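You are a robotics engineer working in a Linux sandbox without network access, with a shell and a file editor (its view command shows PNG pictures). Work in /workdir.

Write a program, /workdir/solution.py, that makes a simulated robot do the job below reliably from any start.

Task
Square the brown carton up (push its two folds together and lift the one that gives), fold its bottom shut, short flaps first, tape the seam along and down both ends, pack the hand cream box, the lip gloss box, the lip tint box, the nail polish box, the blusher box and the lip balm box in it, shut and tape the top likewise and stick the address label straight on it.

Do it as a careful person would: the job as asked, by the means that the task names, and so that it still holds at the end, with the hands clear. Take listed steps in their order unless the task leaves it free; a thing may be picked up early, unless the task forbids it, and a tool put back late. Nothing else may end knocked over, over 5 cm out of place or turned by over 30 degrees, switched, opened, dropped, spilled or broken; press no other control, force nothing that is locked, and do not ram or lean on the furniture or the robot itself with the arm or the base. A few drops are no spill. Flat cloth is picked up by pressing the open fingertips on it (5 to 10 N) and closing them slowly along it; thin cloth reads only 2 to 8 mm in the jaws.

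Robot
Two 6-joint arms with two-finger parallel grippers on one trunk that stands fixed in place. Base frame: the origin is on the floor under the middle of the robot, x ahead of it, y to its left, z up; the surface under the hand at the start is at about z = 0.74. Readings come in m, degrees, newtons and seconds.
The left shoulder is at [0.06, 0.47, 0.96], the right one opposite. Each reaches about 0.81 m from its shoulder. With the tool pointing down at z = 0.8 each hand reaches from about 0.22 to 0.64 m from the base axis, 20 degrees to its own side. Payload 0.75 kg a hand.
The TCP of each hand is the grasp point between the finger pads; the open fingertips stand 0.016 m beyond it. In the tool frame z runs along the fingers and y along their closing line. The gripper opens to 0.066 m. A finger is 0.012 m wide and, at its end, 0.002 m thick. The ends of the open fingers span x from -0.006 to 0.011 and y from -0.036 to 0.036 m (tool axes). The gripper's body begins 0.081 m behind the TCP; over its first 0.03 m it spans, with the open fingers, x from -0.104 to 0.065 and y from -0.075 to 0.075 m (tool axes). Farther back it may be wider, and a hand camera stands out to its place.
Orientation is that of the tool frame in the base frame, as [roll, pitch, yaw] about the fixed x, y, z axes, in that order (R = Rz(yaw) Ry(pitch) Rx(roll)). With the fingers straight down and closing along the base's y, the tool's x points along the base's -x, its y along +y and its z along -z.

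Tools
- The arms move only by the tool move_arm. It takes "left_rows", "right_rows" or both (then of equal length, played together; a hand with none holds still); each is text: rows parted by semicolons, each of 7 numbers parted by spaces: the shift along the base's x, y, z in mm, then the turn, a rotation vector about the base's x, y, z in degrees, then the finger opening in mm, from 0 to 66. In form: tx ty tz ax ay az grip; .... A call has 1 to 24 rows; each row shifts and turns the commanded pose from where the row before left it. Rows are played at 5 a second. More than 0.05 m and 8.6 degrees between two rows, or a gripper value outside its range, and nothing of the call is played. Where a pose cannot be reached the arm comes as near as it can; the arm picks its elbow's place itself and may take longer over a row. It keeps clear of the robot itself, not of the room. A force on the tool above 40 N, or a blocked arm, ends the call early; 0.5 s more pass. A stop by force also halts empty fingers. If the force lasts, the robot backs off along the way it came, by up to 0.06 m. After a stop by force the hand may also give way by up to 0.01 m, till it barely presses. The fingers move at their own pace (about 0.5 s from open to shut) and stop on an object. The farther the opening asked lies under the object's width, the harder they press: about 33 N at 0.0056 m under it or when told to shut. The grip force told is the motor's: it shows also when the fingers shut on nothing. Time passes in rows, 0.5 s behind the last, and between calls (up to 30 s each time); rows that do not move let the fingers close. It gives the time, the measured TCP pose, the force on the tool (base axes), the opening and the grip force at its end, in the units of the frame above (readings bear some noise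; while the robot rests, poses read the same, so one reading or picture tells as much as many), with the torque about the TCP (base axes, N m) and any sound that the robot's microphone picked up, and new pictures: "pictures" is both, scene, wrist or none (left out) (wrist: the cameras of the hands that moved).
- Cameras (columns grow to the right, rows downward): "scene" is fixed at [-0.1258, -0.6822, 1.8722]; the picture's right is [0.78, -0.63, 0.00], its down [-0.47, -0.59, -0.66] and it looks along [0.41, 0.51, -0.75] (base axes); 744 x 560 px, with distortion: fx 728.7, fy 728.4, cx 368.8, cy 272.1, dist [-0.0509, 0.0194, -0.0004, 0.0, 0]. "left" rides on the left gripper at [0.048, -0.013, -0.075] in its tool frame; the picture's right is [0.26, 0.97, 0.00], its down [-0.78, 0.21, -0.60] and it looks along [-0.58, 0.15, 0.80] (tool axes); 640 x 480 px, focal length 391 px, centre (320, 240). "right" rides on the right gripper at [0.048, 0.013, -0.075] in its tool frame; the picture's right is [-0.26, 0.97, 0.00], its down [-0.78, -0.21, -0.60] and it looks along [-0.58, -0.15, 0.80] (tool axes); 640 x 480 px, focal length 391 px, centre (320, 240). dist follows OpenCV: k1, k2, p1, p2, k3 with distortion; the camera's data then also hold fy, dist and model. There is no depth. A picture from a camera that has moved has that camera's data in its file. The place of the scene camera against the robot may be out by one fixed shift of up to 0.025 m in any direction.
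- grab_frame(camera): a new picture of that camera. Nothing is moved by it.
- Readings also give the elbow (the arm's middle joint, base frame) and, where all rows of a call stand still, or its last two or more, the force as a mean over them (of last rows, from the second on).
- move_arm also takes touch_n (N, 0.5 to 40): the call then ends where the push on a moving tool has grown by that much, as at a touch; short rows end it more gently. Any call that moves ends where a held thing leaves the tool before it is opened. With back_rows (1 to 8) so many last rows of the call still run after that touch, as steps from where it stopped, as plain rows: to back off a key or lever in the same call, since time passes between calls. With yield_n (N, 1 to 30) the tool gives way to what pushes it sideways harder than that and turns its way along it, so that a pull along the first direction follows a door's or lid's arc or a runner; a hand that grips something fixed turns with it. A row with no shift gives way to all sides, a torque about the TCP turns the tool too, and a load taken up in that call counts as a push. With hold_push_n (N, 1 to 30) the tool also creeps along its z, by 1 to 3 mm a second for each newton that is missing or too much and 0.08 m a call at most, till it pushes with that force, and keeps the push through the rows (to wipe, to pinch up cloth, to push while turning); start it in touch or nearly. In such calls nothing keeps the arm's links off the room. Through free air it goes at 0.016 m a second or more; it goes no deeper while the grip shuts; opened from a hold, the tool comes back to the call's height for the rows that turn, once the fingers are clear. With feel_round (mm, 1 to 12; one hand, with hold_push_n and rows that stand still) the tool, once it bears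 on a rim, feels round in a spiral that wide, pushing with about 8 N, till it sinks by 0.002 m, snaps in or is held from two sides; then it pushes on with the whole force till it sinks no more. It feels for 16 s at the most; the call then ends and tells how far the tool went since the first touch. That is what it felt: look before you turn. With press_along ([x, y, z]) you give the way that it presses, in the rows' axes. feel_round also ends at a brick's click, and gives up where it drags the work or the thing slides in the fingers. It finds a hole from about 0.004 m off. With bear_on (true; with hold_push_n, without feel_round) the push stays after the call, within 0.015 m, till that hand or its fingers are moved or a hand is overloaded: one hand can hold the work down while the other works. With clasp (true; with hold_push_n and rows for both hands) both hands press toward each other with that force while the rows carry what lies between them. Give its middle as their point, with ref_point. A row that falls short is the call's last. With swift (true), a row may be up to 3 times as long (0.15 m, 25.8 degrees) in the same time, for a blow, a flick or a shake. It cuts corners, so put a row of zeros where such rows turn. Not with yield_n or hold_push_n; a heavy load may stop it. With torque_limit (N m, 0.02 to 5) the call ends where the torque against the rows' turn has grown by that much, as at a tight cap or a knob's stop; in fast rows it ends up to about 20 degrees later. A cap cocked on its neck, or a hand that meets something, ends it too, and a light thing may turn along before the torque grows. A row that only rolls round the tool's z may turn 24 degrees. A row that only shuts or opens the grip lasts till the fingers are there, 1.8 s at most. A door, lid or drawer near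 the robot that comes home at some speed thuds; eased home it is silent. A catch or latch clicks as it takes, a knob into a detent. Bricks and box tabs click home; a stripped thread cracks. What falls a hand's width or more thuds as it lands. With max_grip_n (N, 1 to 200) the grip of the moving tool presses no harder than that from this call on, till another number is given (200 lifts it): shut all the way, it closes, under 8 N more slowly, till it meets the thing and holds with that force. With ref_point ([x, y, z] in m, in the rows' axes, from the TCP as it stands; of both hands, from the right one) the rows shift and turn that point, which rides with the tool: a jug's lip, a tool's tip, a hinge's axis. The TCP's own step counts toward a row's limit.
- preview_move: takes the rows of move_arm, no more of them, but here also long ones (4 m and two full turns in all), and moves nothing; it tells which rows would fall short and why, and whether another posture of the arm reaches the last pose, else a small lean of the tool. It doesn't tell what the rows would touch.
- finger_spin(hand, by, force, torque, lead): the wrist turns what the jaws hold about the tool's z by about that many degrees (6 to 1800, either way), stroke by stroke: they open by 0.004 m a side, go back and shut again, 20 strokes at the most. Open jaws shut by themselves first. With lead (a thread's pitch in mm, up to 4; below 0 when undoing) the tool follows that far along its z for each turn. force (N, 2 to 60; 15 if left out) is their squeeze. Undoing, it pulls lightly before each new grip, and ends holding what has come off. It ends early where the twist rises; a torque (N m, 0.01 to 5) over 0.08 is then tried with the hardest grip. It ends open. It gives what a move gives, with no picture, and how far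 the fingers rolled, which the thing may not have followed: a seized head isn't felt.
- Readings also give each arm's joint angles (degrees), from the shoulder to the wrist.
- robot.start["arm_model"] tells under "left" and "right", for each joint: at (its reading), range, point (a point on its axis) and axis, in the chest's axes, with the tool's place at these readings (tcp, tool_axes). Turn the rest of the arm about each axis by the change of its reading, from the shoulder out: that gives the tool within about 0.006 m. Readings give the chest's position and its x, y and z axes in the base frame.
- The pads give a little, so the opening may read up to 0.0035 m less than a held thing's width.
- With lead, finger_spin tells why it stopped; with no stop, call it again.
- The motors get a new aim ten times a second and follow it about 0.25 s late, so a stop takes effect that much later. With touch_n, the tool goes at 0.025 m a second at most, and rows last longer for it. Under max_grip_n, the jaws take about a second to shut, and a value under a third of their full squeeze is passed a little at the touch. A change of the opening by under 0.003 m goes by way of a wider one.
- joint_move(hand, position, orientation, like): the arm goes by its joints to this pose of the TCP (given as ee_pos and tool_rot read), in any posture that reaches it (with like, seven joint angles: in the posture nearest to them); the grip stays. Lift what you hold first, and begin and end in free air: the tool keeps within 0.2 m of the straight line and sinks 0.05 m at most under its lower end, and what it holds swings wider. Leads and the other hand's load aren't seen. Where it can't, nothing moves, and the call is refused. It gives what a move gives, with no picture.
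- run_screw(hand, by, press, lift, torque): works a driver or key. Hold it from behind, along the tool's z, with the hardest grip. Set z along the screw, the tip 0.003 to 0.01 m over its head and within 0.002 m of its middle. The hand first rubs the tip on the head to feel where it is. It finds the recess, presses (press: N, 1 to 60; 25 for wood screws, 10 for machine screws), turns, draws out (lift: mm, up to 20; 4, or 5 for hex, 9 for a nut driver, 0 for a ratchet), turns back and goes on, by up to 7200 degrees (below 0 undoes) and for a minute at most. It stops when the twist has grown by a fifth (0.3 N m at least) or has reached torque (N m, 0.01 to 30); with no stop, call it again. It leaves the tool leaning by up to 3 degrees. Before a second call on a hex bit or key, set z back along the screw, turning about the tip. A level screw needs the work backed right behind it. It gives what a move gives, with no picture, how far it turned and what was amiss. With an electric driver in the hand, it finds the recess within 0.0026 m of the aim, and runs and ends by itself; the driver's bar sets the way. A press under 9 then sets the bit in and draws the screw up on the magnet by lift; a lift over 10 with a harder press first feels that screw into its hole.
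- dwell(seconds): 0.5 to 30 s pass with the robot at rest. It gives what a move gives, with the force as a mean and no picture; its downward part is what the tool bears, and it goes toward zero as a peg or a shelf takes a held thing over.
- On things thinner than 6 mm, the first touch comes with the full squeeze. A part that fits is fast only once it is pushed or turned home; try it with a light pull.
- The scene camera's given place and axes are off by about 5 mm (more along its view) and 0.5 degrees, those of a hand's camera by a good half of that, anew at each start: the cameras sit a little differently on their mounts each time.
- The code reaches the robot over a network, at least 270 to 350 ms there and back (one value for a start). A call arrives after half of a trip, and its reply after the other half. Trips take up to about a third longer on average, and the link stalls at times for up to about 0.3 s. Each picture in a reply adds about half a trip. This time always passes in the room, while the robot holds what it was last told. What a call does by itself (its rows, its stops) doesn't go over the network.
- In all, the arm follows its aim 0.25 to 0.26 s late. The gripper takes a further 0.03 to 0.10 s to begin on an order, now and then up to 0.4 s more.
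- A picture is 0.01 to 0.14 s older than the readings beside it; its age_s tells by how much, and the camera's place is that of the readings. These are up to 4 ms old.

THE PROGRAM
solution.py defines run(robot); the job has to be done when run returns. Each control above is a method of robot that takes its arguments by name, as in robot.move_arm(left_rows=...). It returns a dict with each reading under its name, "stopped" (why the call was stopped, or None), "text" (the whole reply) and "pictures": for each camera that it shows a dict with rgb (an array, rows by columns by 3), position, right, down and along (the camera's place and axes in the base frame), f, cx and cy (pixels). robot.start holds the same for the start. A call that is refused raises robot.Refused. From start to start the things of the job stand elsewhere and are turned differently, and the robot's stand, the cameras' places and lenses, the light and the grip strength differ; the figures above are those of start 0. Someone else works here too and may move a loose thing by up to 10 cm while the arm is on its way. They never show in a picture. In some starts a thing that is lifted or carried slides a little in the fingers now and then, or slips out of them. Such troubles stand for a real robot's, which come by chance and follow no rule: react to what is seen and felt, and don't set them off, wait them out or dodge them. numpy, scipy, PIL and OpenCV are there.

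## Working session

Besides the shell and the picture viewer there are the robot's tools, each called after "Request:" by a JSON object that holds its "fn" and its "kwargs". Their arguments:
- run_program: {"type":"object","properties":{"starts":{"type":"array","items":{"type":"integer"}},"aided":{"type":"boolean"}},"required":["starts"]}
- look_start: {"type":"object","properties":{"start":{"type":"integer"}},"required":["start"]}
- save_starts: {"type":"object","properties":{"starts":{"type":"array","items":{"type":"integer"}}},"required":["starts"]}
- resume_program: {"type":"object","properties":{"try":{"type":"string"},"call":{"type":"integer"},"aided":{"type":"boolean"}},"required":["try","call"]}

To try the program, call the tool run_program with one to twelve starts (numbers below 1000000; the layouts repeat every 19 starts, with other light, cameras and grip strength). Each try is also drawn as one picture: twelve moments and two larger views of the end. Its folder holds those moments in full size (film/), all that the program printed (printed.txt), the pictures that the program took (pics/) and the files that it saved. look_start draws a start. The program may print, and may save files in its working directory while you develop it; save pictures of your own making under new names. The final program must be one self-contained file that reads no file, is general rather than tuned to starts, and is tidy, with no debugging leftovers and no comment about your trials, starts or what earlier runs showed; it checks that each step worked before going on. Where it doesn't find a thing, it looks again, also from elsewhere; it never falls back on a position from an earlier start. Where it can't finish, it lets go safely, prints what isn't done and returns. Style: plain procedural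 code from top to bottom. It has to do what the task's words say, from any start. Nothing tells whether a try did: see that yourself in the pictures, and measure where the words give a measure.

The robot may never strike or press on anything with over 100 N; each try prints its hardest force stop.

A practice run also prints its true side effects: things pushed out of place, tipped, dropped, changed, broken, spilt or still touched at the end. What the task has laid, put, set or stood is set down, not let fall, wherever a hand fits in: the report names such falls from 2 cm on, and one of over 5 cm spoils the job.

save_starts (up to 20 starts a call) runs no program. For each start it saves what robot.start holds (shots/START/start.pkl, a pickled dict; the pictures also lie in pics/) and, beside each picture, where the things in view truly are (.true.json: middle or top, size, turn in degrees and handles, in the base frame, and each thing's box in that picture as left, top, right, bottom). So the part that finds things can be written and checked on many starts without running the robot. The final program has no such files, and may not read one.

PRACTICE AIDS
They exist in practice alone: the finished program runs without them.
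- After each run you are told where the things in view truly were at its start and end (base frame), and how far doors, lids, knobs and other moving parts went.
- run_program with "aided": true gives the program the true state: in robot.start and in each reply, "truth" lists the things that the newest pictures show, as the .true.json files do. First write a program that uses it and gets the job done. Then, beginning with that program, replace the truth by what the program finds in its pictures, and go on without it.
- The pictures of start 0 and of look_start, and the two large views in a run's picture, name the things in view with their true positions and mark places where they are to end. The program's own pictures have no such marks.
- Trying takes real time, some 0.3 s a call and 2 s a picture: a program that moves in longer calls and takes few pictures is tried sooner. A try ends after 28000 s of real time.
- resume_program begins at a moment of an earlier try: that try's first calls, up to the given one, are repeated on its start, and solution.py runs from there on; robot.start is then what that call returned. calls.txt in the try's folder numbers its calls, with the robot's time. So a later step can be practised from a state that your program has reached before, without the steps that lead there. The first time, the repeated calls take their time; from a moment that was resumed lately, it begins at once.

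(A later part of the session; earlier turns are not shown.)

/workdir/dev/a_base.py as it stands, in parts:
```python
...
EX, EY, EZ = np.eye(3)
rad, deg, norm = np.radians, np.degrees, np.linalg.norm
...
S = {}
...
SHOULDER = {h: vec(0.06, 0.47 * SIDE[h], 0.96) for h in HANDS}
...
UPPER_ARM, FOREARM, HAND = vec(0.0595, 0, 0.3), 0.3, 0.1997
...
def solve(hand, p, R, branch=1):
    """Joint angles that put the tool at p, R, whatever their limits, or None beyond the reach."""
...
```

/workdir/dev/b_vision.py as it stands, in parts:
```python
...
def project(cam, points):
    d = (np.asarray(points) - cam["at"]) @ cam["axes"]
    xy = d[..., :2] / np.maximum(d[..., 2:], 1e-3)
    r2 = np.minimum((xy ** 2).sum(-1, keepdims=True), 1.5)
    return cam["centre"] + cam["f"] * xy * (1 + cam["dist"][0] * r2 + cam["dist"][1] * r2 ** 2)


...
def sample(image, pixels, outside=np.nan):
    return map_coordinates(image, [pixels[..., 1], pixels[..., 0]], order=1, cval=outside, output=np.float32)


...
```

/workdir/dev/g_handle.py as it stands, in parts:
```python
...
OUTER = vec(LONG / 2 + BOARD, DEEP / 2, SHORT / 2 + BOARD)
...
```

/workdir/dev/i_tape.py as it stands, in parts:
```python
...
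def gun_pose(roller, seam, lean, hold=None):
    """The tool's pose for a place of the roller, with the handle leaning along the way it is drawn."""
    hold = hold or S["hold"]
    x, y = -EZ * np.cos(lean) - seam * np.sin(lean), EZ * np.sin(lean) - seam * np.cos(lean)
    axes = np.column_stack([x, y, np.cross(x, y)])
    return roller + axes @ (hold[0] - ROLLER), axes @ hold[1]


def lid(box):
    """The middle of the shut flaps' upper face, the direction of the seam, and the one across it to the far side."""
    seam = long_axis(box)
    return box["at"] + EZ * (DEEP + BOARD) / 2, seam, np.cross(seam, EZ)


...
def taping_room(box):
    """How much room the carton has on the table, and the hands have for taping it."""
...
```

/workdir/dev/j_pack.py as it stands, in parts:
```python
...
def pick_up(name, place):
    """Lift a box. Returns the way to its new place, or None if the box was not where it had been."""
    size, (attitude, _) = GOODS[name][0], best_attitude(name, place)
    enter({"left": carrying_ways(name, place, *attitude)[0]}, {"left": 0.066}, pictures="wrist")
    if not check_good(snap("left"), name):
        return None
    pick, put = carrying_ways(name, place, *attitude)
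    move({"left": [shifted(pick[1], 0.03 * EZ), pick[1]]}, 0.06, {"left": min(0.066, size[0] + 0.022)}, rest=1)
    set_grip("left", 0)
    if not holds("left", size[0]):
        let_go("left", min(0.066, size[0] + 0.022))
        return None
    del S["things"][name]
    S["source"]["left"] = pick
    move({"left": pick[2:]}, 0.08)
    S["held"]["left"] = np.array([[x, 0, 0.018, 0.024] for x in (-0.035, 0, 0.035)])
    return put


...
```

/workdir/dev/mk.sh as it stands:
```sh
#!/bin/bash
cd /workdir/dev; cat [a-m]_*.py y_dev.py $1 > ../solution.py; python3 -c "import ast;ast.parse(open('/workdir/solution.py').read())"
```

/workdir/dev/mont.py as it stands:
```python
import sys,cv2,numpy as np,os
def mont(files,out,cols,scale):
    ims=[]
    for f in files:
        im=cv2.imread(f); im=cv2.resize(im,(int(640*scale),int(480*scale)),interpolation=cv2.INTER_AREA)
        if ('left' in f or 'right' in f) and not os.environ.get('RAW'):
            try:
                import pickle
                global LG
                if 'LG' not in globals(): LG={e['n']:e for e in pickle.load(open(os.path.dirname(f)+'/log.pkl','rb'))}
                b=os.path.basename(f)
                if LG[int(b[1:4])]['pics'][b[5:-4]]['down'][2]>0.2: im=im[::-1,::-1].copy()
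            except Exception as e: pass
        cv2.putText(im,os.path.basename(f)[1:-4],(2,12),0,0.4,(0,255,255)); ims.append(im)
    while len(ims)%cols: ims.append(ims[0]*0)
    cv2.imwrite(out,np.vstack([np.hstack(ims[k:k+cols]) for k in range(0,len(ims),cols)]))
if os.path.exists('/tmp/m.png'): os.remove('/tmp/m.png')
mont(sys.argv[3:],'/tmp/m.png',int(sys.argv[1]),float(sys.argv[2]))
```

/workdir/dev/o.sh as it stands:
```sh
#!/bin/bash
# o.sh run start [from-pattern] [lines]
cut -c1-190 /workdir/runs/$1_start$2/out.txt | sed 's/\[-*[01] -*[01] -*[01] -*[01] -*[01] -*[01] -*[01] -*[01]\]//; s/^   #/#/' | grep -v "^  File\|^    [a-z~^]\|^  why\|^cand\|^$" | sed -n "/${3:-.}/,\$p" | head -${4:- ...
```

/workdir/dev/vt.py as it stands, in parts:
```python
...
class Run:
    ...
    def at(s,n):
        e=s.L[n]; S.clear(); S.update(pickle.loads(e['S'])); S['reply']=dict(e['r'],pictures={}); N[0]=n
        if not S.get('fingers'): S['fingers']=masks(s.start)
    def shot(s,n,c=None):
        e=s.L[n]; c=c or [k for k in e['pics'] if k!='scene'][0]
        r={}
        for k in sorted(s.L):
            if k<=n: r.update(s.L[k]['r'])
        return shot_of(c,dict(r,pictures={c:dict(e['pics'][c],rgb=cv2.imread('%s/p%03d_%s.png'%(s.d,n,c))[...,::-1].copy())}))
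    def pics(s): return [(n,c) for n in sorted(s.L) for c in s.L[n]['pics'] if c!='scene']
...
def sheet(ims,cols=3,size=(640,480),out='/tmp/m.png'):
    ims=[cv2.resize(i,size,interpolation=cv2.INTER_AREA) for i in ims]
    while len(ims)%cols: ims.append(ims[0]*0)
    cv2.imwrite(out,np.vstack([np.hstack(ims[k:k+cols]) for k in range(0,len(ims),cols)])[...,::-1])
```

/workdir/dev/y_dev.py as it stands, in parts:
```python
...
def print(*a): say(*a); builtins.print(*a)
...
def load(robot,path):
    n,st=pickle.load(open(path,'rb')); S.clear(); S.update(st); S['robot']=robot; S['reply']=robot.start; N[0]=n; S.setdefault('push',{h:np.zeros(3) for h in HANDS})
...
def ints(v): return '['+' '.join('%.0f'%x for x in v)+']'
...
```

```bash
cd /workdir/dev; cat d_edges.py; python3 mont.py 2 0.8 ../runs/056_start19/p156_left.png ../runs/056_start19/p156_right.png $(ls ../runs/056_start25/p16[2-4]_*.png | tail -2)
```

```text
# ---------------------------------------------------------------- fitting shapes to the edges in pictures

def edge_field(shot, blur):
    """The picture's edges as doubled-angle vectors, so that text and grain cancel where they are blurred."""
    if "edges" not in shot:
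        logs = np.log(cv2.GaussianBlur(shot["rgb"].astype(np.float32), (0, 0), 1.0) + 30)
        chroma = cv2.GaussianBlur(logs @ np.float32([[1, 4.5], [0, -5.85], [-1, 1.35]]), (0, 0), 1.0)
        layers = np.dstack([1.25 * logs.mean(2), chroma])
        dx, dy = (cv2.Sobel(layers, cv2.CV_32F, *order) / 8 for order in ((1, 0), (0, 1)))
        thin = cv2.Canny(*(np.clip(d * 4000, -3e4, 3e4).astype(np.int16) for d in (dx, dy)), 45, 80, L2gradient=True)
        field = ((dx + 1j * dy) ** 2).sum(2)
        length = np.maximum(abs(np.cos(np.angle(field) / 2)), abs(np.sin(np.angle(field) / 2)))
        field *= (thin > 0) * (S["fingers"][shot["name"]] == 0) / (abs(field) + 0.02 ** 2) / length
        shot["edges"] = {0: np.dstack([field.real, field.imag]).astype(np.float32)}
    if blur not in shot["edges"]:
        field = cv2.GaussianBlur(shot["edges"][0], (0, 0), blur) * (2.5 * blur)
        shot["edges"][blur] = field / np.maximum(norm(field, axis=2, keepdims=True), 1)
    return shot["edges"][blur]


def box_shape(boxes, spacing=0.012):
    """A shape: points on edges, the edges' directions there, and the boxes that may hide them."""
    key = (boxes[2].tobytes(), spacing)
    if key not in EDGE_SAMPLES:
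        EDGE_SAMPLES[key] = edge_samples(boxes[2], spacing)
    index, local, axis = EDGE_SAMPLES[key]
    return on_boxes(boxes, index, local), boxes[1][index, axis], boxes


EDGE_SAMPLES = {}


def in_sight(shot, cam, points, boxes):
    """Which points lie in the picture, hidden neither by the boxes nor by the camera's own fingers."""
    clear = sample(S["fingers"][shot["name"]], project(cam, points), 1.0) == 0
    return clear & ((points - cam["at"]) @ cam["axes"][:, 2] > 0.04) & (first_hit(boxes, cam["at"], points) > 0.997)


def edge_score(shots, shape, blur, seen=None, shifts=np.zeros((1, 3))):
    """The share of a shape's visible edges that lie on edges in the pictures, for each shift of it."""
    points, along, boxes = shape
    total, count = 0.0, 20
    for k, shot in enumerate(shots):
        cam = shot["camera"]
        keep = in_sight(shot, cam, points, boxes) if seen is None else seen[k]
        t = (project(cam, points[keep] + along[keep] * 1e-4) - project(cam, points[keep])) @ (1, 1j)
        normal = -t ** 2 / (abs(t) ** 2 + 1e-4)
        pixels, field = project(cam, points[keep] + shifts[:, None]), edge_field(shot, blur)
        fit = sample(field[..., 0], pixels, 0.0) * normal.real + sample(field[..., 1], pixels, 0.0) * normal.imag
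        total, count = total + np.maximum(fit, -0.1).sum(1), count + keep.sum()
    return total / count


def grid(reach, step):
    """Shifts on the table within a circle."""
    line = np.arange(-int(reach / step), int(reach / step) + 1) * step
    return np.array([(a, b, 0) for a in line for b in line if np.hypot(a, b) <= reach + step / 3])


def scan(shots, model, starts, shifts, blur, count=4):
    """The best few of all starts, each with the shift of its first two numbers that suits it best."""
    found = []
    for x in starts:
        scores = edge_score(shots, model(x), blur, shifts=shifts)
        found.append((scores.max(), np.r_[x[:2] + shifts[scores.argmax(), :2], x[2:]]))
    return [x for _, x in sorted(found, key=lambda item: -item[0])[:count]]


def refine(shots, model, x, steps, blurs=(3, 1.5)):
    """Adjust a model's numbers until its edges lie on those in the pictures. Returns the score and them."""
    for blur in blurs:
        points, _, boxes = model(x)
        seen = [in_sight(s, s["camera"], points, boxes) for s in shots]
        scale = np.array(steps) * blur
        result = minimize(lambda u: -edge_score(shots, model(x + u * scale), blur, seen)[0], np.zeros(len(x)), method="Nelder-Mead",
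                          options=dict(initial_simplex=np.vstack([np.zeros(len(x)), np.eye(len(x))]) - 0.2,
                                       xatol=0.1, fatol=0.002, maxfev=50 * len(x)))
        x = x + result.x * scale
    return -result.fun, x


def best_fit(shots, model, starts, steps):
    return max((refine(shots, model, x, steps) for x in starts), key=lambda item: item[0])
```

View /tmp/m.png

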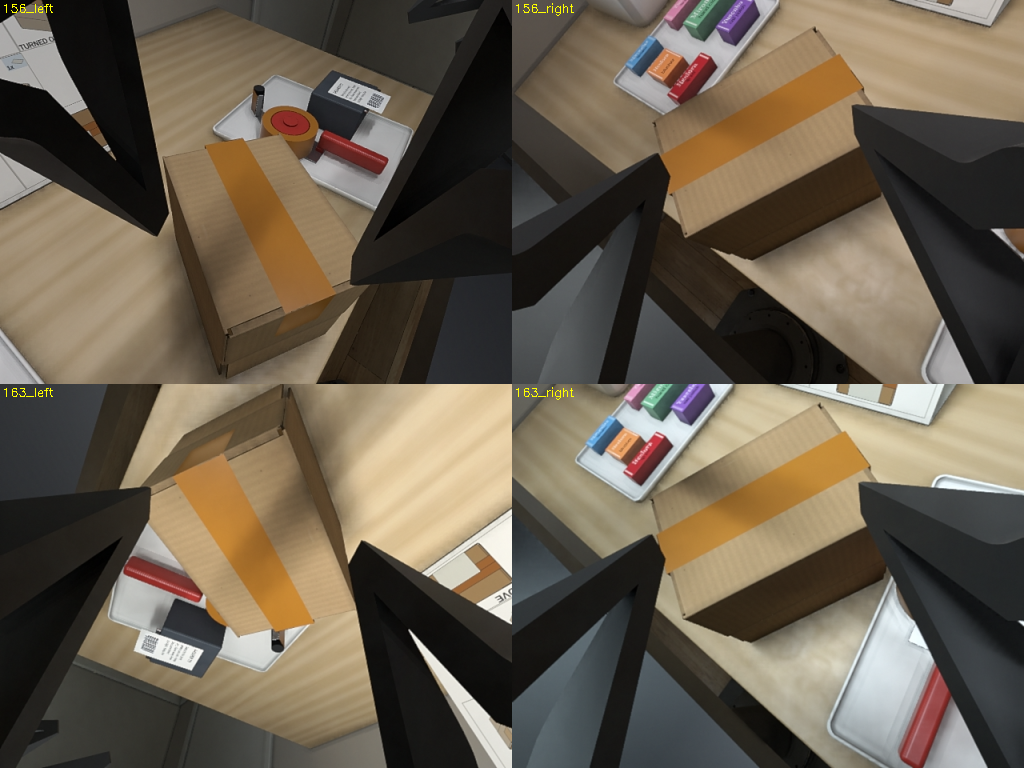

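```bash
cd /workdir/dev; ./o.sh 056 23 "STEP 6" 140 | grep -v "spread\|bend_pair" | sed 's/check_good/cg/; s/ box//' | cut -c1-120 | head -100
```

```text
=== STEP 6 pack the goods
#190 cg lip tint 0.71 ('[622 425]', '269', ('[-0 1]', 88.0))
#191 pick_up l[-1 -1 1] w 0.0502
#193 pick_up l[-1 0 -6] w 0.0262
#195 put_in l[-1 -1 -1] w 0.0262
#196 put_in l[-1 -2 -2] w 0.0262
#198 put_in l[-2 -1 -0] w 0.0362
PUT lip tint True
   fit 0.70 reach 0.04 [389 34 790] X-90 Yz90 sh90 [90 90 90 90 -72 -69 -72 -72]
SEEN #222 pack_all [389 34 790] X-90 Yz90 sh90 [90 90 90 90 -72 -69 -72 -72]
#222    true [390 35 790] X-90/0 Yz90 sh89 [90 90 90 90 -73 -71 -74 -73]
#224 cg hand cream 0.65 ('[478 353]', '269', ('[-2 0]', 89.0))
#225 pick_up l[0 -0 1] w 0.06
#227 pick_up l[-3 1 -5] w 0.0362
#229 put_in l[1 1 1] w 0.0362
#230 put_in l[1 0 2] w 0.0362
#232 put_in l[2 1 -3] w 0.0462
PUT hand cream True
#233 cg lip gloss 0.67 ('[476 278]', '269', ('[-2 0]', 89.0))
#234 pick_up l[1 1 1] w 0.048
#236 pick_up l[-1 1 -5] w 0.0246
#238 put_in l[1 1 -1] w 0.0246
#239 put_in l[3 -0 -0] w 0.0246
#241 put_in l[2 -2 -5] w 0.0345
PUT lip gloss True
#242 cg lip tint 0.67 ('[280 300]', '180', ('[-1 -1]', 0.0))
#243 pick_up l[1 -1 -3] w 0.05
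#245 pick_up l[1 2 -4] w 0.0262
#247 put_in l[-1 -1 0] w 0.0262
#248 put_in l[1 0 -0] w 0.0262
#250 put_in l[1 -0 -5] w 0.0361
PUT lip tint True
#251 cg nail polish 0.62 ('[480 428]', '269', ('[-2 0]', 89.0))
#252 pick_up l[0 0 2] w 0.0558
#254 pick_up l[-2 0 -3] w 0.033
#256 put_in l[-0 1 -0] w 0.033
#257 put_in l[1 -1 1] w 0.033
#259 put_in l[1 -0 -3] w 0.0419
PUT nail polish True
#260 cg blusher 0.63 ('[620 350]', '268', ('[-1 1]', 88.0))
#261 pick_up l[-2 -0 1] w 0.0661
#263 pick_up l[-3 1 -8] w 0.0521
#265 put_in l[-1 -1 -0] w 0.0521
#266 put_in l[0 -2 1] w 0.0521
#268 put_in l[1 -2 -3] w 0.0618
PUT blusher True
#270 cg lip balm 0.69 ('[616 274]', '269', ('[-2 0]', 88.0))
#271 pick_up l[-1 -1 1] w 0.0481
#273 pick_up l[-2 -0 -9] w 0.0242
#275 put_in l[0 0 -2] w 0.0242
#276 put_in l[1 -3 1] w 0.0242
#278 put_in l[1 -1 -6] w 0.0342
PUT lip balm True
   fit 0.65 reach 0.04 [389 37 790] X-90 Yz90 sh90 [90 90 90 90 -72 -69 -72 -72]
SEEN #279 pack_all [389 37 790] X-90 Yz90 sh90 [90 90 90 90 -72 -69 -72 -72]
#279    true [391 38 790] X-90/0 Yz90 sh89 [90 90 90 90 -73 -71 -73 -73]
CKPT s6 call 279 t 813.8
=== STEP 7 fold the top
   fit 0.70 reach 0.04 [392 40 790] X-89 Yz90 sh90 [90 90 90 90 -72 63 -72 87]
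SEEN #293 shut_upper_end [392 40 790] X-89 Yz90 sh90 [90 90 90 90 -72 63 -72 87]
#293    true [394 40 790] X-89/-0 Yz90 sh89 [90 90 90 90 -73 65 -73 88]
   fit 0.70 reach 0.04 [392 40 790] X-89 Yz90 sh90 [90 90 90 90 -72 63 -72 87]
SEEN #306 shut_upper_end [392 40 790] X-89 Yz90 sh90 [90 90 90 90 -72 63 -72 87]
#306    true [394 41 790] X-89/-0 Yz90 sh89 [90 90 90 90 -73 65 -73 88]
   fit 0.70 reach 0.04 [393 41 790] X-89 Yz90 sh90 [90 90 90 90 -72 63 -72 87]
SEEN #319 shut_upper_end [393 41 790] X-89 Yz90 sh90 [90 90 90 90 -72 63 -72 87]
#319    true [394 41 790] X-89/0 Yz90 sh89 [90 90 90 90 -73 65 -73 88]
Stopped: the short flaps do not stay down. Not done: fold the top; tape the top; stick the label on.
#321 rise l[-2 -1 -0] [394 41 790] X-89/0 Yz90 sh89 [90 90 90 90 -73 65 -73 88]
#323 rise r[-1 0 -5] [394 41 790] X-89/0 Yz90 sh89 [90 90 90 90 -73 65 -73 88]
CKPT end call 324 t 938.0
```

```bash
cd /workdir/dev; ./o.sh 056 28 "STEP 4" 140 | tail -22 | cut -c1-150; echo; ./o.sh 056 32 "STEP 1" 60 | cut -c1-120 | grep "cream\|gun\|label"; echo; ./o.sh 056 35 "SEEN #128" 28 | cut -c1-150
```

```text
[147] heard: rip
#147 roll [-73 12 0] miss [1 1] far 0 w 0.0219 rip
   hold gamma 52 tip [-44. -17. -12.] twist 0 roller [ 0.45  -0.042  0.92 ] tilt 91
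#147  box [389 -5 859] X-32/-0 Yz-90 sh89 [90 90 90 90 0 0 0 -1]
[148] heard: rip, rip
#148 roll [-30 13 10] miss [-6 -0] far -1 w 0.0219 rip, rip
#149 draw_tape l[1 1 -2] box [389 -5 859] X-32/-0 Yz-90 sh89 [90 90 90 90 0 0 0 -1]
#150 draw_tape l[-1 2 0] box [389 -5 859] X-32/0 Yz-90 sh89 [90 90 90 90 0 0 0 -1]
#151 draw_tape l[0 2 -2] box [389 -5 859] X-32/0 Yz-90 sh89 [90 90 90 90 0 0 0 -1]
[152] heard: rip, rip
#152 roll [40 13 25] miss [-6 -0] far 0 w 0.0218 rip, rip
[153] heard: rip, rip, rip
#153 roll [90 13 50] miss [-2 -6] far -1 w 0.022 rip, rip, rip
Stopped: the right hand cannot reach [0.18 0.13 1.06]. Not done: tape the bottom; turn the carton over; pack the goods; fold the top; tape the top; st
#155 rise l[-0 2 -5] box [389 -5 859] X-32/0 Yz-90 sh89 [90 90 90 90 0 0 0 -1]
[157] heard: snap
#159 put_gun_back r[-6 -0 -9] w 0.0215 ([0.51, -0.406, 0.878], -12.0, 46)
#160 put_gun_back r[-0 2 -1] w 0.0218 ([0.494, -0.399, 0.818], -11.0, 18)
#161 put_gun_back r[1 1 3] w 0.0218 ([0.485, -0.398, 0.775], -11.0, 1)
#163 rise r[1 2 3] box [400 12 859] X-32/-0 Yz-90 sh89 [90 90 90 90 1 0 0 -1]
#165 rise r[3 2 3] box [400 13 859] X-32/-0 Yz-90 sh89 [90 90 90 90 1 0 0 -1]
CKPT end call 167 t 507.7

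=== STEP 1 find the goods, the gun and the label
#15 gun 0.19 ('[350 -235 774]', '51.9', ('[-70 -42]', 0.0))
#16 gun 0.00 None
#17 gun 0.69 ('[420 -191 774]', '0.3', ('[-0 2]', 0.0))
#18 label 0.62 [383 -332 820] -89.6 ('[-1 1]', -90.0)
#20 find_good hand cream box 0.00 False
#21 find_good hand cream box 0.00 False
#22 find_good hand cream box 0.00 False
#23 find_good hand cream box 0.00 False
#24 find_good hand cream box 0.00 False
#25 find_good hand cream box 0.00 False
#26 find_good hand cream box 0.00 False
Stopped: the hand cream box is not to be seen. Not done: find the goods, the gun and the label; square the carton; fold 

SEEN #128 place_for_taping box [400 -4 860] X-30 Yz-90 sh87 [0 81 0 90 0 0 0 0]
#128    true box [403 -4 859] X-29/-0 Yz-90 sh87 [2 78 0 89 0 0 0 -1]
   best bend_pair 0 0.013
#131 bend_pair l[0 -0 1] r[0 0 3] box [403 -4 859] X-29/-0 Yz-90 sh87 [2 78 0 89 0 0 0 -1]
#132 bend_pair l[1 1 -0] r[-0 -2 2] box [402 -6 859] X-30/0 Yz-90 sh87 [2 78 0 89 0 0 0 -1]
#133 bend_pair l[6 7 1] r[-0 -4 2] box [404 -5 859] X-30/0 Yz-90 sh90 [18 78 13 89 0 0 0 -1]
#134 bend_pair l[35 34 -0] r[1 -10 1] box [411 8 858] X-30/0 Yz-89 sh89 [20 79 13 89 0 0 0 -1]
#135 bend_pair l[-1 -0 -4] r[-0 1 -2] box [376 -12 859] X-32/-0 Yz-90 sh87 [6 78 1 89 0 0 0 -1]
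   fit 0.55 reach 0.04 box [373 -10 860] X-33 Yz-90 sh87 [3 81 0 90 0 0 0 0]
SEEN #136 shut_upper_end box [373 -10 860] X-33 Yz-90 sh87 [3 81 0 90 0 0 0 0]
#136    true box [376 -12 859] X-32/-0 Yz-90 sh87 [6 78 1 89 0 0 0 -1]
   best bend_pair 0 0.008
#138 bend_pair l[-1 0 -1] r[-1 0 1] box [376 -12 859] X-32/-0 Yz-90 sh87 [6 78 1 89 0 0 0 -1]
#139 bend_pair l[-0 -0 1] r[-1 -0 2] box [376 -13 859] X-32/0 Yz-90 sh87 [6 78 1 89 0 0 0 -1]
#140 bend_pair l[7 6 1] r[-1 -2 1] box [374 -11 859] X-33/-0 Yz-90 sh89 [19 79 13 89 0 0 0 -1]
#141 bend_pair l[37 31 -1] r[-9 -1 1] box [379 7 859] X-38/-0 Yz-90 sh89 [21 79 12 89 0 0 0 -1]
#142 bend_pair l[-1 -0 2] r[-1 1 -2] box [360 4 859] X-39/0 Yz-90 sh87 [7 79 1 89 0 0 0 -1]
   fit 0.55 reach 0.04 box [357 5 860] X-40 Yz-90 sh87 [6 81 0 90 0 0 0 0]
SEEN #143 shut_upper_end box [357 5 860] X-40 Yz-90 sh87 [6 81 0 90 0 0 0 0]
#143    true box [360 4 859] X-39/0 Yz-90 sh87 [7 79 1 89 0 0 0 -1]
   best bend_pair 0 0.015
#145 bend_pair l[1 -0 5] r[1 0 1] box [360 4 859] X-39/0 Yz-90 sh87 [7 79 1 89 0 0 0 -1]
#146 bend_pair l[-0 1 -2] r[1 -1 1] box [359 4 859] X-39/-0 Yz-90 sh87 [7 79 1 89 0 0 0 -1]
#147 bend_pair l[6 5 0] r[-4 -1 1] box [358 1 859] X-41/-0 Yz-90 sh89 [22 79 11 89 0 0 0 -1]
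#148 bend_pair l[34 29 1] r[-14 4 2] box [365 16 859] X-45/-0 Yz-90 sh89 [25 80 10 89 0 0 0 -1]
#149 bend_pair l[-2 -0 1] r[1 0 -3] box [340 5 859] X-44/-0 Yz-90 sh87 [10 78 1 88 0 0 0 -1]
   fit 0.63 reach 0.04 box [337 7 860] X-45 Yz-90 sh87 [9 81 0 90 0 0 0 0]
SEEN #150 shut_upper_end box [337 7 860] X-45 Yz-90 sh87 [9 81 0 90 0 0 0 0]
```

```bash
cd /workdir/dev; cat > gq.py <<'E'
import pickle,sys,numpy as np
L=pickle.load(open('/workdir/runs/%s/log.pkl'%sys.argv[1],'rb')); a,b=int(sys.argv[2]),int(sys.argv[3]); last=None
for e in L:
    if a<=e['n']<=b and e['r'].get('truth'):
        T={t['name']:t for t in e['r']['truth']}; c=T.get('brown carton inside')
        if not c: continue
        y=np.radians(c['yaw']); s=np.array([np.cos(y),np.sin(y)]); s*=np.sign(s[1]); f=np.array([s[1],-s[0]]); o=[]
        for n,t in T.items():
            if n.endswith(' box'):
                d=np.array(t['centre'][:2])-c['top'][:2]
                if np.linalg.norm(d)<0.13: o.append('%s %d,%d,%d y%d t%d'%(n.split()[-2],d@s*1000,d@f*1000,t['foot_top_z'][0]*1000-746,(t['yaw']-c['yaw']+90)%180-90,t['tilt']))
        if o!=last: print(e['n'],'; '.join(o)); last=o
E
python3 gq.py 056_start23 222 320; python3 mont.py 3 0.6 ../runs/056_start23/p279_left.png ../runs/056_start23/p293_left.png ../runs/056_start32/p020_left.png ../runs/056_start32/p021_left.png ../runs/056_start35/p128_left.png ../runs/056_start35/p128_right.png
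```

```text
222 
228 cream 1,-4,137 y-1 t20
229 cream -12,-1,63 y0 t8
230 cream -22,0,4 y0 t8
231 cream -22,0,-2 y0 t7
237 cream -22,0,-2 y0 t7; gloss -32,-5,156 y0 t34
238 cream -22,0,-2 y0 t7; gloss -48,0,62 y0 t23
239 cream -22,0,-2 y0 t7; gloss -72,0,7 y0 t22
240 cream -21,0,-2 y0 t7; gloss -80,1,1 y0 t0
246 cream -21,0,-2 y0 t7; gloss -80,1,1 y0 t0; tint 57,0,154 y0 t11
247 cream -21,0,-2 y0 t7; gloss -80,1,1 y0 t0; tint 39,-1,65 y0 t22
248 cream -21,0,-2 y0 t7; gloss -80,1,1 y0 t0; tint 61,0,9 y0 t22
249 cream -20,0,-2 y0 t7; gloss -80,1,1 y0 t0; tint 69,0,1 y0 t0
255 cream -20,0,-2 y0 t7; gloss -80,1,1 y0 t0; tint 69,0,1 y0 t0; polish 38,-1,147 y0 t12
256 cream -20,0,-2 y0 t7; gloss -80,1,1 y0 t0; tint 69,0,1 y0 t0; polish 24,0,66 y0 t1
257 cream -20,0,-2 y0 t7; gloss -80,1,1 y0 t0; tint 69,0,1 y0 t0; polish 22,0,7 y0 t0
258 cream -22,0,-2 y0 t7; gloss -80,0,1 y0 t0; tint 70,0,1 y0 t0; polish 23,0,-2 y0 t9
259 cream -20,0,-2 y0 t7; gloss -80,0,1 y0 t0; tint 70,0,1 y0 t0; polish 24,3,-2 y0 t9
260 cream -20,0,-3 y0 t7; gloss -80,0,1 y0 t0; tint 70,0,1 y0 t0; polish 24,4,-3 y0 t9
264 cream -20,0,-3 y0 t7; gloss -80,0,1 y0 t0; tint 70,0,1 y0 t0; polish 24,4,-3 y0 t9; blusher 13,-2,154 y0 t12
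265 cream -20,0,-3 y0 t7; gloss -80,0,1 y0 t0; tint 70,0,1 y0 t0; polish 24,4,-3 y0 t9; blusher -2,-3,98 y0 t1
266 cream -20,0,-3 y0 t7; gloss -80,0,1 y0 t0; tint 70,0,1 y0 t0; polish 24,4,-3 y0 t9; blusher -4,-2,40 y0 t0
267 cream -22,-2,-3 y0 t7; gloss -80,0,1 y0 t0; tint 70,0,1 y0 t0; polish 23,6,-2 y0 t9; blusher -6,0,33 y-4 t2
268 cream -23,-10,-2 y-6 t6; gloss -80,0,1 y0 t0; tint 70,0,1 y0 t0; polish 23,11,-2 y0 t9; blusher -13,-1,34 y-23 t2
269 cream -23,-11,-3 y-8 t6; gloss -80,0,1 y0 t0; tint 70,0,1 y0 t0; polish 23,25,-3 y-2 t8; blusher -12,10,35 y-49 t2
270 cream -23,-11,-2 y-8 t6; gloss -80,0,1 y0 t0; tint 70,0,1 y0 t0; polish 23,27,-2 y-2 t8; blusher -12,12,35 y-52 t1
274 cream -23,-11,-2 y-8 t6; gloss -80,0,1 y0 t0; tint 70,0,1 y0 t0; polish 23,27,-2 y-2 t8; blusher -12,12,35 y-52 t1; balm 13,-2,156 y0 t11
275 cream -23,-11,-2 y-8 t6; gloss -80,0,1 y0 t0; tint 70,0,1 y0 t0; polish 23,27,-2 y-2 t8; blusher -12,12,35 y-52 t1; balm -2,-1,120 y0 t0
276 cream -23,-11,-2 y-8 t6; gloss -80,0,1 y0 t0; tint 70,0,1 y0 t0; polish 23,27,-2 y-2 t8; blusher -12,12,35 y-52 t1; balm -5,0,63 y0 t0
277 cream -23,-11,-2 y-8 t6; gloss -80,0,1 y0 t0; tint 70,0,1 y0 t0; polish 23,27,-3 y-2 t8; blusher -12,11,33 y-52 t5; balm -3,-3,55 y0 t5
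278 cream -23,-11,-2 y-8 t5; gloss -80,0,1 y0 t0; tint 70,0,1 y0 t0; polish 23,27,-3 y-2 t8; blusher -12,11,33 y-52 t5; balm -3,-3,55 y-1 t5
283 cream -22,-10,-2 y-9 t5; gloss -79,1,1 y0 t0; tint 70,0,1 y0 t0; polish 23,28,-2 y-3 t8; blusher -12,11,33 y-53 t5; balm -3,-3,55 y-1 t5
284 cream -21,-10,-2 y-9 t5; gloss -79,1,1 y0 t0; tint 70,0,1 y0 t0; polish 23,28,-3 y-3 t8; blusher -12,11,33 y-53 t5; balm -3,-3,55 y-1 t5
285 cream -21,-10,-2 y-9 t5; gloss -79,1,1 y0 t0; tint 70,0,1 y0 t0; polish 23,28,-3 y-3 t8; blusher -12,11,33 y-53 t5; balm -3,-3,55 y-2 t5
286 cream -21,-10,-2 y-9 t5; gloss -79,1,1 y0 t0; tint 70,0,1 y0 t0; polish 23,28,-3 y-3 t8; blusher -12,11,33 y-53 t5; balm -2,-3,55 y-2 t5
289 cream -23,-10,1 y-9 t0; gloss -79,1,1 y0 t0; tint 70,0,1 y0 t0; polish 22,28,-3 y-3 t8; blusher -13,11,35 y-53 t0; balm -3,0,59 y-3 t0
290 cream -23,-10,1 y-9 t0; gloss -79,1,1 y0 t0; tint 70,0,1 y0 t0; polish 22,28,-3 y-3 t8; blusher -13,11,35 y-54 t0; balm -3,0,59 y-3 t0
291 cream -23,-10,1 y-9 t0; gloss -79,1,1 y0 t0; tint 70,0,1 y0 t0; polish 21,28,-3 y-5 t7; blusher -14,11,35 y-55 t0; balm -4,0,59 y-4 t0
292 cream -23,-11,1 y-9 t1; gloss -79,0,1 y0 t0; tint 71,0,1 y0 t0; polish 21,27,-3 y-5 t7; blusher -14,10,35 y-55 t0; balm -4,0,59 y-4 t0
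301 cream -23,-11,1 y-9 t1; gloss -79,0,1 y0 t0; tint 71,0,1 y0 t0; polish 21,27,-3 y-5 t7; blusher -14,10,35 y-55 t1; balm -4,0,58 y-4 t1
302 cream -23,-11,1 y-9 t0; gloss -79,0,1 y0 t0; tint 71,0,1 y0 t0; polish 21,27,-3 y-5 t7; blusher -14,10,35 y-55 t0; balm -4,0,59 y-4 t0
303 cream -23,-11,1 y-9 t0; gloss -79,0,1 y0 t0; tint 71,0,1 y0 t0; polish 20,27,-3 y-5 t7; blusher -14,10,35 y-55 t0; balm -4,0,59 y-4 t0
304 cream -23,-11,1 y-9 t0; gloss -79,0,1 y0 t0; tint 71,0,1 y0 t0; polish 20,27,-3 y-5 t7; blusher -14,8,35 y-55 t0; balm -5,-2,59 y-4 t0
305 cream -23,-11,1 y-9 t0; gloss -78,1,1 y0 t0; tint 71,0,1 y0 t0; polish 20,27,-3 y-5 t7; blusher -14,8,35 y-55 t0; balm -4,-2,59 y-4 t0
313 cream -24,-11,1 y-9 t1; gloss -79,1,1 y0 t0; tint 71,0,1 y0 t0; polish 19,27,-3 y-5 t7; blusher -15,8,35 y-55 t0; balm -5,-2,59 y-4 t0
314 cream -23,-11,1 y-9 t1; gloss -79,0,1 y0 t0; tint 71,0,1 y0 t0; polish 20,27,-3 y-5 t7; blusher -14,8,35 y-55 t0; balm -4,-2,59 y-4 t0
315 cream -23,-11,1 y-9 t0; gloss -79,1,1 y0 t0; tint 71,0,1 y0 t0; polish 20,27,-3 y-5 t7; blusher -14,8,35 y-55 t0; balm -4,-2,59 y-4 t0
316 cream -23,-11,1 y-9 t0; gloss -79,1,1 y0 t0; tint 71,0,1 y0 t0; polish 20,27,-3 y-5 t7; blusher -14,7,35 y-55 t0; balm -4,-2,59 y-4 t0
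317 cream -23,-12,1 y-9 t0; gloss -79,1,1 y0 t0; tint 71,0,1 y0 t0; polish 20,27,-3 y-5 t7; blusher -14,5,35 y-54 t0; balm -5,-4,59 y-4 t0
318 cream -23,-12,1 y-9 t0; gloss -79,1,1 y0 t0; tint 71,0,1 y0 t0; polish 20,27,-3 y-5 t7; blusher -14,6,35 y-54 t0; balm -5,-4,59 y-4 t0
```

View /tmp/m.png

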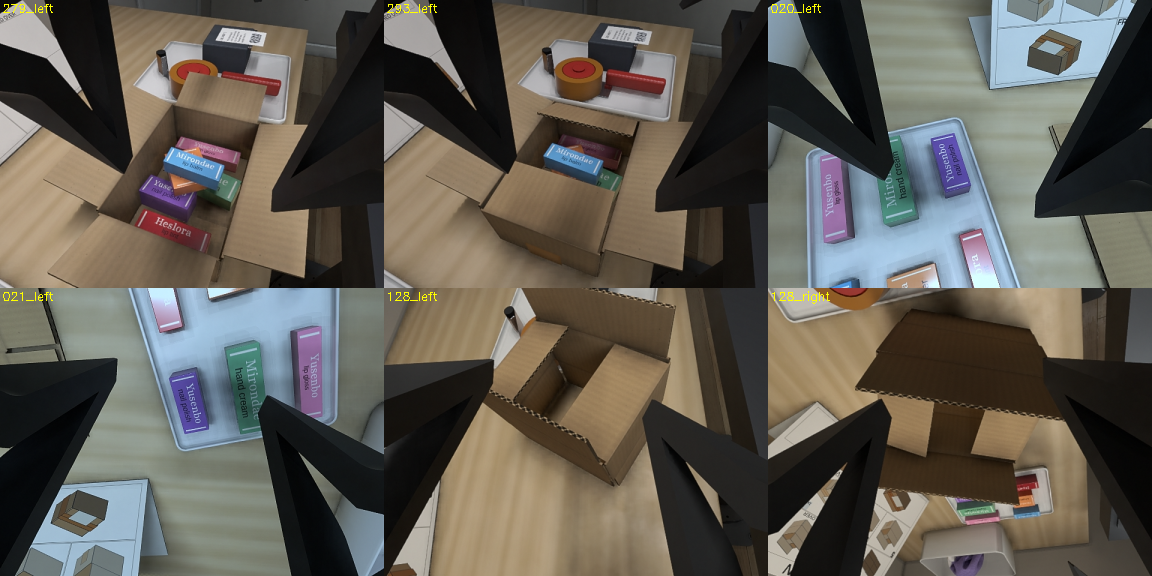

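```bash
cd /workdir/dev; ./o.sh 056 35 "STEP 3" 50 | grep -v "fit\|SEEN\|true" | sed 's/ box//; s/Yz-*[89][0-9]//; s/ [-0-9]* [-0-9]* [-0-9]* [-0-9]*\]$/]/; s/bend_pair//' | cut -c1-120; ./o.sh 056 27 "STEP 3" 12 | grep -v "fit\|SEEN\|true" | sed 's/ box//; s/Yz-*[89][0-9]//; s/ [-0-9]* [-0-9]* [-0-9]* [-0-9]*\]$/]/; s/bend_pair//' | cut -c1-120; grep "HOLD" ../runs/056_start28/out.txt
```

```text
=== STEP 3 fold the bottom
   best  0 0.034
#75  l[-1 0 0] r[-0 -0 4] [384 68 859] X-90/-0  sh91 
#76  l[-1 1 -1] r[0 -1 4] [384 68 859] X-90/0  sh91 
#77  l[1 4 -1] r[2 -2 3] [385 68 859] X-90/-0  sh91 [0 17 1 18]
#78  l[1 2 -0] r[2 -1 5] [385 68 859] X-90/0  sh91 [0 41 1 45]
#79  l[2 4 -2] r[2 -2 4] [386 68 859] X-90/0  sh91 [0 63 1 70]
#80  l[0 -2 3] r[-1 3 7] [384 67 859] X-90/-0  sh91 [0 84 1 92]
#81  l[1 -0 1] r[4 -1 5] [384 66 859] X-90/-0  sh91 [0 115 1 133]
#82  l[-1 -2 1] r[6 -1 11] [384 68 859] X-90/-0  sh89 [0 122 1 146]
#84  l[-2 -1 -2] r[-1 0 -3] [384 75 859] X-90/0  sh87 [0 73 1 89]
   best  0 0.034
#87  l[-0 0 1] r[0 -1 4] [384 75 859] X-90/0  sh87 [0 73 1 89]
#88  l[-1 0 -1] r[-2 -1 3] [384 75 859] X-90/0  sh87 [0 73 1 89]
#89  l[-2 0 -1] r[-2 -1 3] [384 75 859] X-90/0  sh87 [0 73 1 89]
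#90  l[-2 -0 -0] r[-2 -0 4] [384 75 859] X-90/0  sh87 [0 73 1 89]
#91  l[-3 0 1] r[-1 -0 4] [384 75 859] X-90/0  sh87 [0 73 1 89]
#92  l[-2 0 1] r[-1 -0 4] [384 75 859] X-90/0  sh87 [0 73 1 89]
#93  l[-1 -1 1] r[-3 0 3] [384 74 859] X-90/0  sh87 [0 89 1 94]
#94  l[2 2 1] r[3 -4 1] [385 71 859] X-90/-0  sh87 [0 124 1 140]
#95  l[-0 -1 2] r[5 -2 9] [383 75 859] X-90/-0  sh87 [0 130 1 147]
#97  l[-2 -0 -2] r[-1 0 -2] [384 76 859] X-90/-0  sh87 [0 84 1 89]
taping place [ 0.4   -0.006  0.74 ] 150 room 0.010 now -1.000
   best clasp 1 0.030
   best clasp 6 0.029
#100 clasp l[-0 2 1] r[3 -3 0] [391 76 859] X-88/-0  sh89 [0 78 1 89]
#101 clasp l[2 2 1] r[4 -3 0] [393 76 859] X-88/-0  sh89 [0 78 1 89]
#102 clasp l[0 0 -0] r[1 -2 0] [397 51 859] X-66/0  sh87 [0 78 1 89]
#103 clasp l[-1 2 -1] r[0 -0 1] [401 27 859] X-45/-0  sh87 [0 78 1 89]
#104 clasp l[1 4 -2] r[3 -4 2] [410 5 859] X-27/0  sh87 [2 78 1 89]
#105 clasp l[2 3 2] r[5 -4 5] [411 4 859] X-27/-0  sh87 [3 78 1 89]
#106 clasp l[0 0 -2] r[1 -1 2] [411 6 859] X-26/0  sh87 [2 78 1 89]
   best clasp 0 0.040
   best clasp 18 0.023
#109 clasp l[-3 -0 -0] r[3 -4 -7] [413 15 859] X-25/-0  sh87 [2 78 0 89]
#110 clasp l[-2 -1 -1] r[3 -3 -7] [415 15 859] X-25/0  sh87 [2 78 0 89]
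#111 clasp l[-1 1 -1] r[2 -2 -7] [410 6 861] X-31/1  sh87 [2 78 0 89]
#112 clasp l[-1 1 -0] r[3 -3 -5] [411 6 860] X-31/1  sh87 [2 78 0 89]
#113 clasp l[-0 0 -2] r[1 0 1] [409 6 859] X-31/-0  sh87 [2 78 0 89]
=== STEP 3 fold the bottom
   best  0 0.034
#78  l[1 1 2] r[-1 -1 2] [389 -42 859] X-91/-0  sh92 
#79  l[-2 1 0] r[-0 0 -0] [389 -40 859] X-91/-0  sh91 [0 1 -1 2]
#80  l[2 4 0] r[2 -3 -0] [391 -40 859] X-91/0  sh91 [0 16 -1 18]
#81  l[1 4 3] r[1 -1 2] [390 -40 859] X-91/-0  sh91 [0 41 -1 41]
#82  l[2 5 1] r[2 -3 1] [391 -40 859] X-91/-0  sh91 [0 65 -1 67]
#83  l[-0 -2 5] r[-1 1 3] [389 -40 859] X-91/0  sh91 [0 88 -1 87]
#84  l[3 1 3] r[2 0 2] [389 -39 859] X-91/0  sh91 [0 126 -1 122]
#85  l[4 0 7] r[3 1 4] [389 -39 859] X-91/0  sh91 [0 142 -1 132]
#87  l[-1 -0 -4] r[-0 -0 -1] [390 -41 859] X-91/-0  sh91 [0 88 -1 81]
   #135 HOLD 0.54 gamma 52 [-41 -17 -11]
```

```bash
cd /workdir/dev; cat vt.py; cat > z20.py <<'E'
from vt import *
r=Run('056_start28'); r.at(153); top,seam,_=lid(S['box'])
for lean in (56,53,50):
    p=gun_pose(top+seam*0.112+EZ*0.013,seam,rad(lean)); q=solve('right',*p); print(lean,p[0],norm(p[0]-HAND*p[1][:,2]-SHOULDER['right']),None if q is None else ints(deg(q)))
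print(ints(deg(S['q']['right'])),taping_room(S['box']))
for s in (19,20,23,25,27):
    r=Run('056_start%d'%s)
    for e in pickle.load(open('/workdir/runs/056_start%d/log.pkl'%s,'rb')):
        pass
E
./mk.sh x40.py; python3 z20.py; grep -n "^def \|^[A-Z_]* =" b_vision.py | head -50; sed -n '/^def snap/,/^def /p;/^def shot_of/,/^def /p' b_vision.py
```

```text
"""offline vision tests: from vt import *"""
import pickle,json,time,sys,glob,os
for f in sorted(glob.glob("/workdir/dev/[a-m]_*.py"))+['/workdir/dev/y_dev.py']: exec(open(f).read())
import builtins; print=builtins.print
say=print
FM={}
def masks(start):
    if start not in FM:
        for d in sorted(glob.glob('/workdir/runs/*_start%d'%start))[::-1]:
            if not os.path.exists(d+'/log.pkl'): continue
            L=[e for e in pickle.load(open(d+'/log.pkl','rb')) if e['n']<15]
            P={h:[f for e in L for f in ['%s/p%03d_%s.png'%(d,e['n'],h)] if h in e['pics']] for h in HANDS}
            if min(map(len,P.values()))>=3:
                FM[start]={h:finger_mask([{'light':np.log(cv2.GaussianBlur(cv2.imread(f).astype(np.float32),(0,0),0.9)+2).mean(2)} for f in P[h]]) for h in HANDS}; break
    return FM[start]
class Run:
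    def __init__(s,run):
        s.d=glob.glob('/workdir/runs/%s'%run)[0]; s.L={e['n']:e for e in pickle.load(open(s.d+'/log.pkl','rb'))}; s.start=int(run.split('start')[1])
    def at(s,n):
        e=s.L[n]; S.clear(); S.update(pickle.loads(e['S'])); S['reply']=dict(e['r'],pictures={}); N[0]=n
        if not S.get('fingers'): S['fingers']=masks(s.start)
    def shot(s,n,c=None):
        e=s.L[n]; c=c or [k for k in e['pics'] if k!='scene'][0]
        r={}
        for k in sorted(s.L):
            if k<=n: r.update(s.L[k]['r'])
        return shot_of(c,dict(r,pictures={c:dict(e['pics'][c],rgb=cv2.imread('%s/p%03d_%s.png'%(s.d,n,c))[...,::-1].copy())}))
    def pics(s): return [(n,c) for n in sorted(s.L) for c in s.L[n]['pics'] if c!='scene']
def draw(shot,shape,col=(0,255,0),im=None):
    im=shot['rgb'].copy() if im is None else im; P,_,B=shape; cam=shot['camera']
    for u in project(cam,P[in_sight(shot,cam,P,B)]): cv2.circle(im,(int(round(u[0]*4)),int(round(u[1]*4))),4,col,-1,8,2)
    return im
def edges_im(shot):
    edge_field(shot,2); return np.repeat(np.clip(255*norm(shot['edges'][0],axis=2),0,255).astype(np.uint8)[...,None],3,2)
def sheet(ims,cols=3,size=(640,480),out='/tmp/m.png'):
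    ims=[cv2.resize(i,size,interpolation=cv2.INTER_AREA) for i in ims]
    while len(ims)%cols: ims.append(ims[0]*0)
    cv2.imwrite(out,np.vstack([np.hstack(ims[k:k+cols]) for k in range(0,len(ims),cols)])[...,::-1])
56 [0.1751 0.135  1.0591] 0.6037294227090597 [96 56 21 -63 91 8]
53 [0.1813 0.1311 1.0664] 0.6012549242620152 [95 52 25 -61 90 10]
50 [0.1879 0.127  1.0733] 0.5987161304279852 [94 49 29 -58 88 12]
[92 43 40 -58 84 15] 0.004373457165283834
4:CAMERA_AT = {h: vec(0.0483, -0.0128 * SIDE[h], -0.075) for h in HANDS}
5:CAMERA_AXES = {h: tool(vec(-0.577, 0.153 * SIDE[h], 0.802), x=vec(0.256 * SIDE[h], 0.967, 0)) for h in HANDS}
6:FINGER_CORNERS = np.array([[0.008, -0.0337, TIP], [0.008, 0.0337, TIP]])
9:def shot_of(name, reply):
24:def snap(name):
29:def camera(shot, offset=None, mount=None):
43:def project(cam, points):
50:def on_level(cam, pixels, z):
58:def sample(image, pixels, outside=np.nan):
62:def view_pose(hand, eye, target, roll=0.0):
70:def dark_mask(shot):
81:def least_squares(residuals, x, sigma, x0=None, steps=4):
98:FLAT = rad(2.4)
101:def boards(p, R, shear, flaps):
123:def flat_carton(x, y, yaw):
127:def first_hit(boxes, eye, points):
137:def edge_samples(halves, spacing):
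151:def on_boxes(boxes, index, local):
155:def outline(boxes, cam, spacing=0.009):
168:def profiles(images, cam, points, along, out, reach):
181:def peaks(score):
189:def fall(values):
194:def flat_matches(shot, cam, boxes, reach):
215:def misfit(cam, boxes, match):
222:def table_map(shot, cam, z, cell=0.004):
231:def search_flat(shot, cam, near=None, reach=0.06):
261:def match_flat_alone(shot, near):
277:def finger_mask(shots):
284:def finger_corners(hand, shots):
297:def calibrate(shots, place):
def shot_of(name, reply):
    """A picture with what is needed to tell later where its camera truly was."""
    picture = reply["pictures"][name]
    u, _, v = np.linalg.svd(np.column_stack([picture[k] for k in ("right", "down", "along")]))
    rgb = np.asarray(picture["rgb"])
    logs = np.log(cv2.GaussianBlur(rgb.astype(np.float32), (0, 0), 0.9) + 2)
    shot = {"name": name, "rgb": rgb, "at": np.array(picture["position"], float), "axes": u @ v,
            "f": vec(picture["f"], picture.get("fy", picture["f"])), "centre": vec(picture["cx"], picture["cy"]),
            "dist": np.array(picture.get("dist", np.zeros(5)), float), "light": logs.mean(2),
            "red": logs[..., 0] - 1.3 * logs[..., 1] + 0.3 * logs[..., 2], "warm": logs[..., 0] - logs[..., 2],
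            "q": {h: read_joints(h, reply) for h in HANDS}, "width": {h: reply[h + "_width"] for h in HANDS}}
    shot["camera"] = camera(shot)
    return shot


def snap(name):
def snap(name):
    last = S["reply"]
    return shot_of(name, last if name in (last.get("pictures") or {}) else call("grab_frame", camera=name))


def camera(shot, offset=None, mount=None):
```

```bash
cd /workdir/dev; cat > z21.py <<'E'
from vt import *
def tails(run,ns):
    r=Run(run); out=[]
    for n,c in r.pics():
        if n in ns:
            r.at(n+1); top,seam,far=lid(S['box']); shot=r.shot(n,c)
            for side in (1,-1):
                end=side*seam
                if (shot['camera']['at']-top-OUTER[0]*end)@end<0.03: continue
                d=np.arange(0.002,0.08,0.002); mid=top+OUTER[0]*end-np.outer(d,EZ)
                w=sample(shot['warm'],project(shot['camera'],mid[:,None]+np.outer((-0.05,-0.008,0.008,0.05),far)))
                e=w[:,1:3].mean(1)-np.nanmean(w[:,[0,3]],1)
                out.append('%d%s%+d:'%(n,c[0],side)+''.join('?' if np.isnan(v) else str(int(np.clip(v*20,0,9))) for v in e))
    return out
if __name__=='__main__':
  for s,ns in ((19,[156]),(20,[162]),(23,range(156,161)),(25,[163]),(27,[158])): print(s,*tails('056_start%d'%s,ns),sep='\n  ')
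E
python3 z21.py 2>&1 | grep -v Warn; for s in 19 20 23 25 27; do grep -m1 "roll.*snap" ../runs/056_start$s/out.txt; done; python3 mont.py 2 0.7 $(ls ../runs/056_start23/p15[7-9]_*.png)
```

```text
19
  156l+1:989999999888888877777788888876532100000
20
  162l+1:799999999999999999999999999999642100000
23
  156l+1:899999999999999999986431100000000000000
  157l+1:999999999999999999996000000000000000000
  158r-1:099766777788888888888888999999940000000
25
  163l+1:776665555544444433333344455444332100000
27
  158l+1:445666666666665555555566666666654321100
   #143 roll [99 -34 50] miss [-2 -6] far 4 w 0.0239 snap
   #148 roll [99 -20 54] miss [-3 -12] far 5 w 0.024 rip, snap
   #143 roll [96 -34 50] miss [-1 -10] far 5 w 0.0228 snap
   #150 roll [97 -34 50] miss [-2 -6] far 3 w 0.0238 snap
   #145 roll [106 -34 50] miss [-1 -6] far 2 w 0.0229 snap
```

View /tmp/m.png

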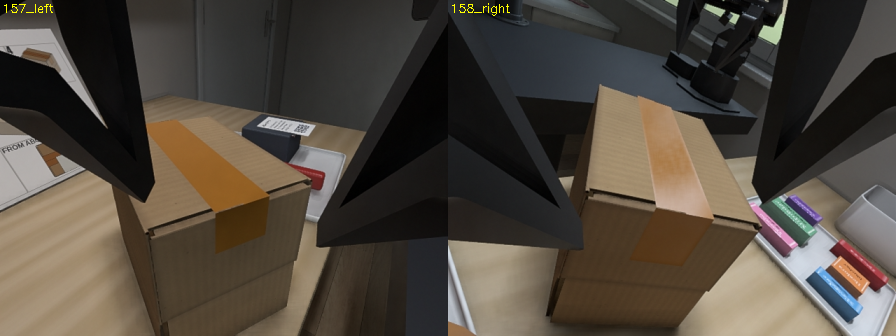

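```bash
cd /workdir/dev; cat > z22.py <<'E'
from vt import *
ims=[]
for s,n in ((19,156),(20,162),(23,156),(25,163),(27,158),(19,204)):
    r=Run('056_start%d'%s); r.at(n+1); top,seam,far=lid(S['box']); shot=r.shot(n,'left')
    u=project(shot['camera'],(top+OUTER[0]*seam-0.03*EZ)[None])[0]; im=cv2.getRectSubPix(shot['rgb'],(160,160),tuple(map(float,u))); im=cv2.resize(im,(400,400),interpolation=cv2.INTER_CUBIC)
    im=(255*(im/255.)**0.6).astype(np.uint8)
    for d in (0,0.02,0.04,0.06,0.096):
        for w in (-0.035,0.035):
            v=(project(shot['camera'],(top+OUTER[0]*seam-d*EZ+w*far)[None])[0]-u)*2.5+200; cv2.circle(im,(int(v[0]),int(v[1])),2,(0,255,0),-1)
    ims.append(im)
sheet(ims,3,(400,400))
E
python3 z22.py
```

```text
(no output)
```

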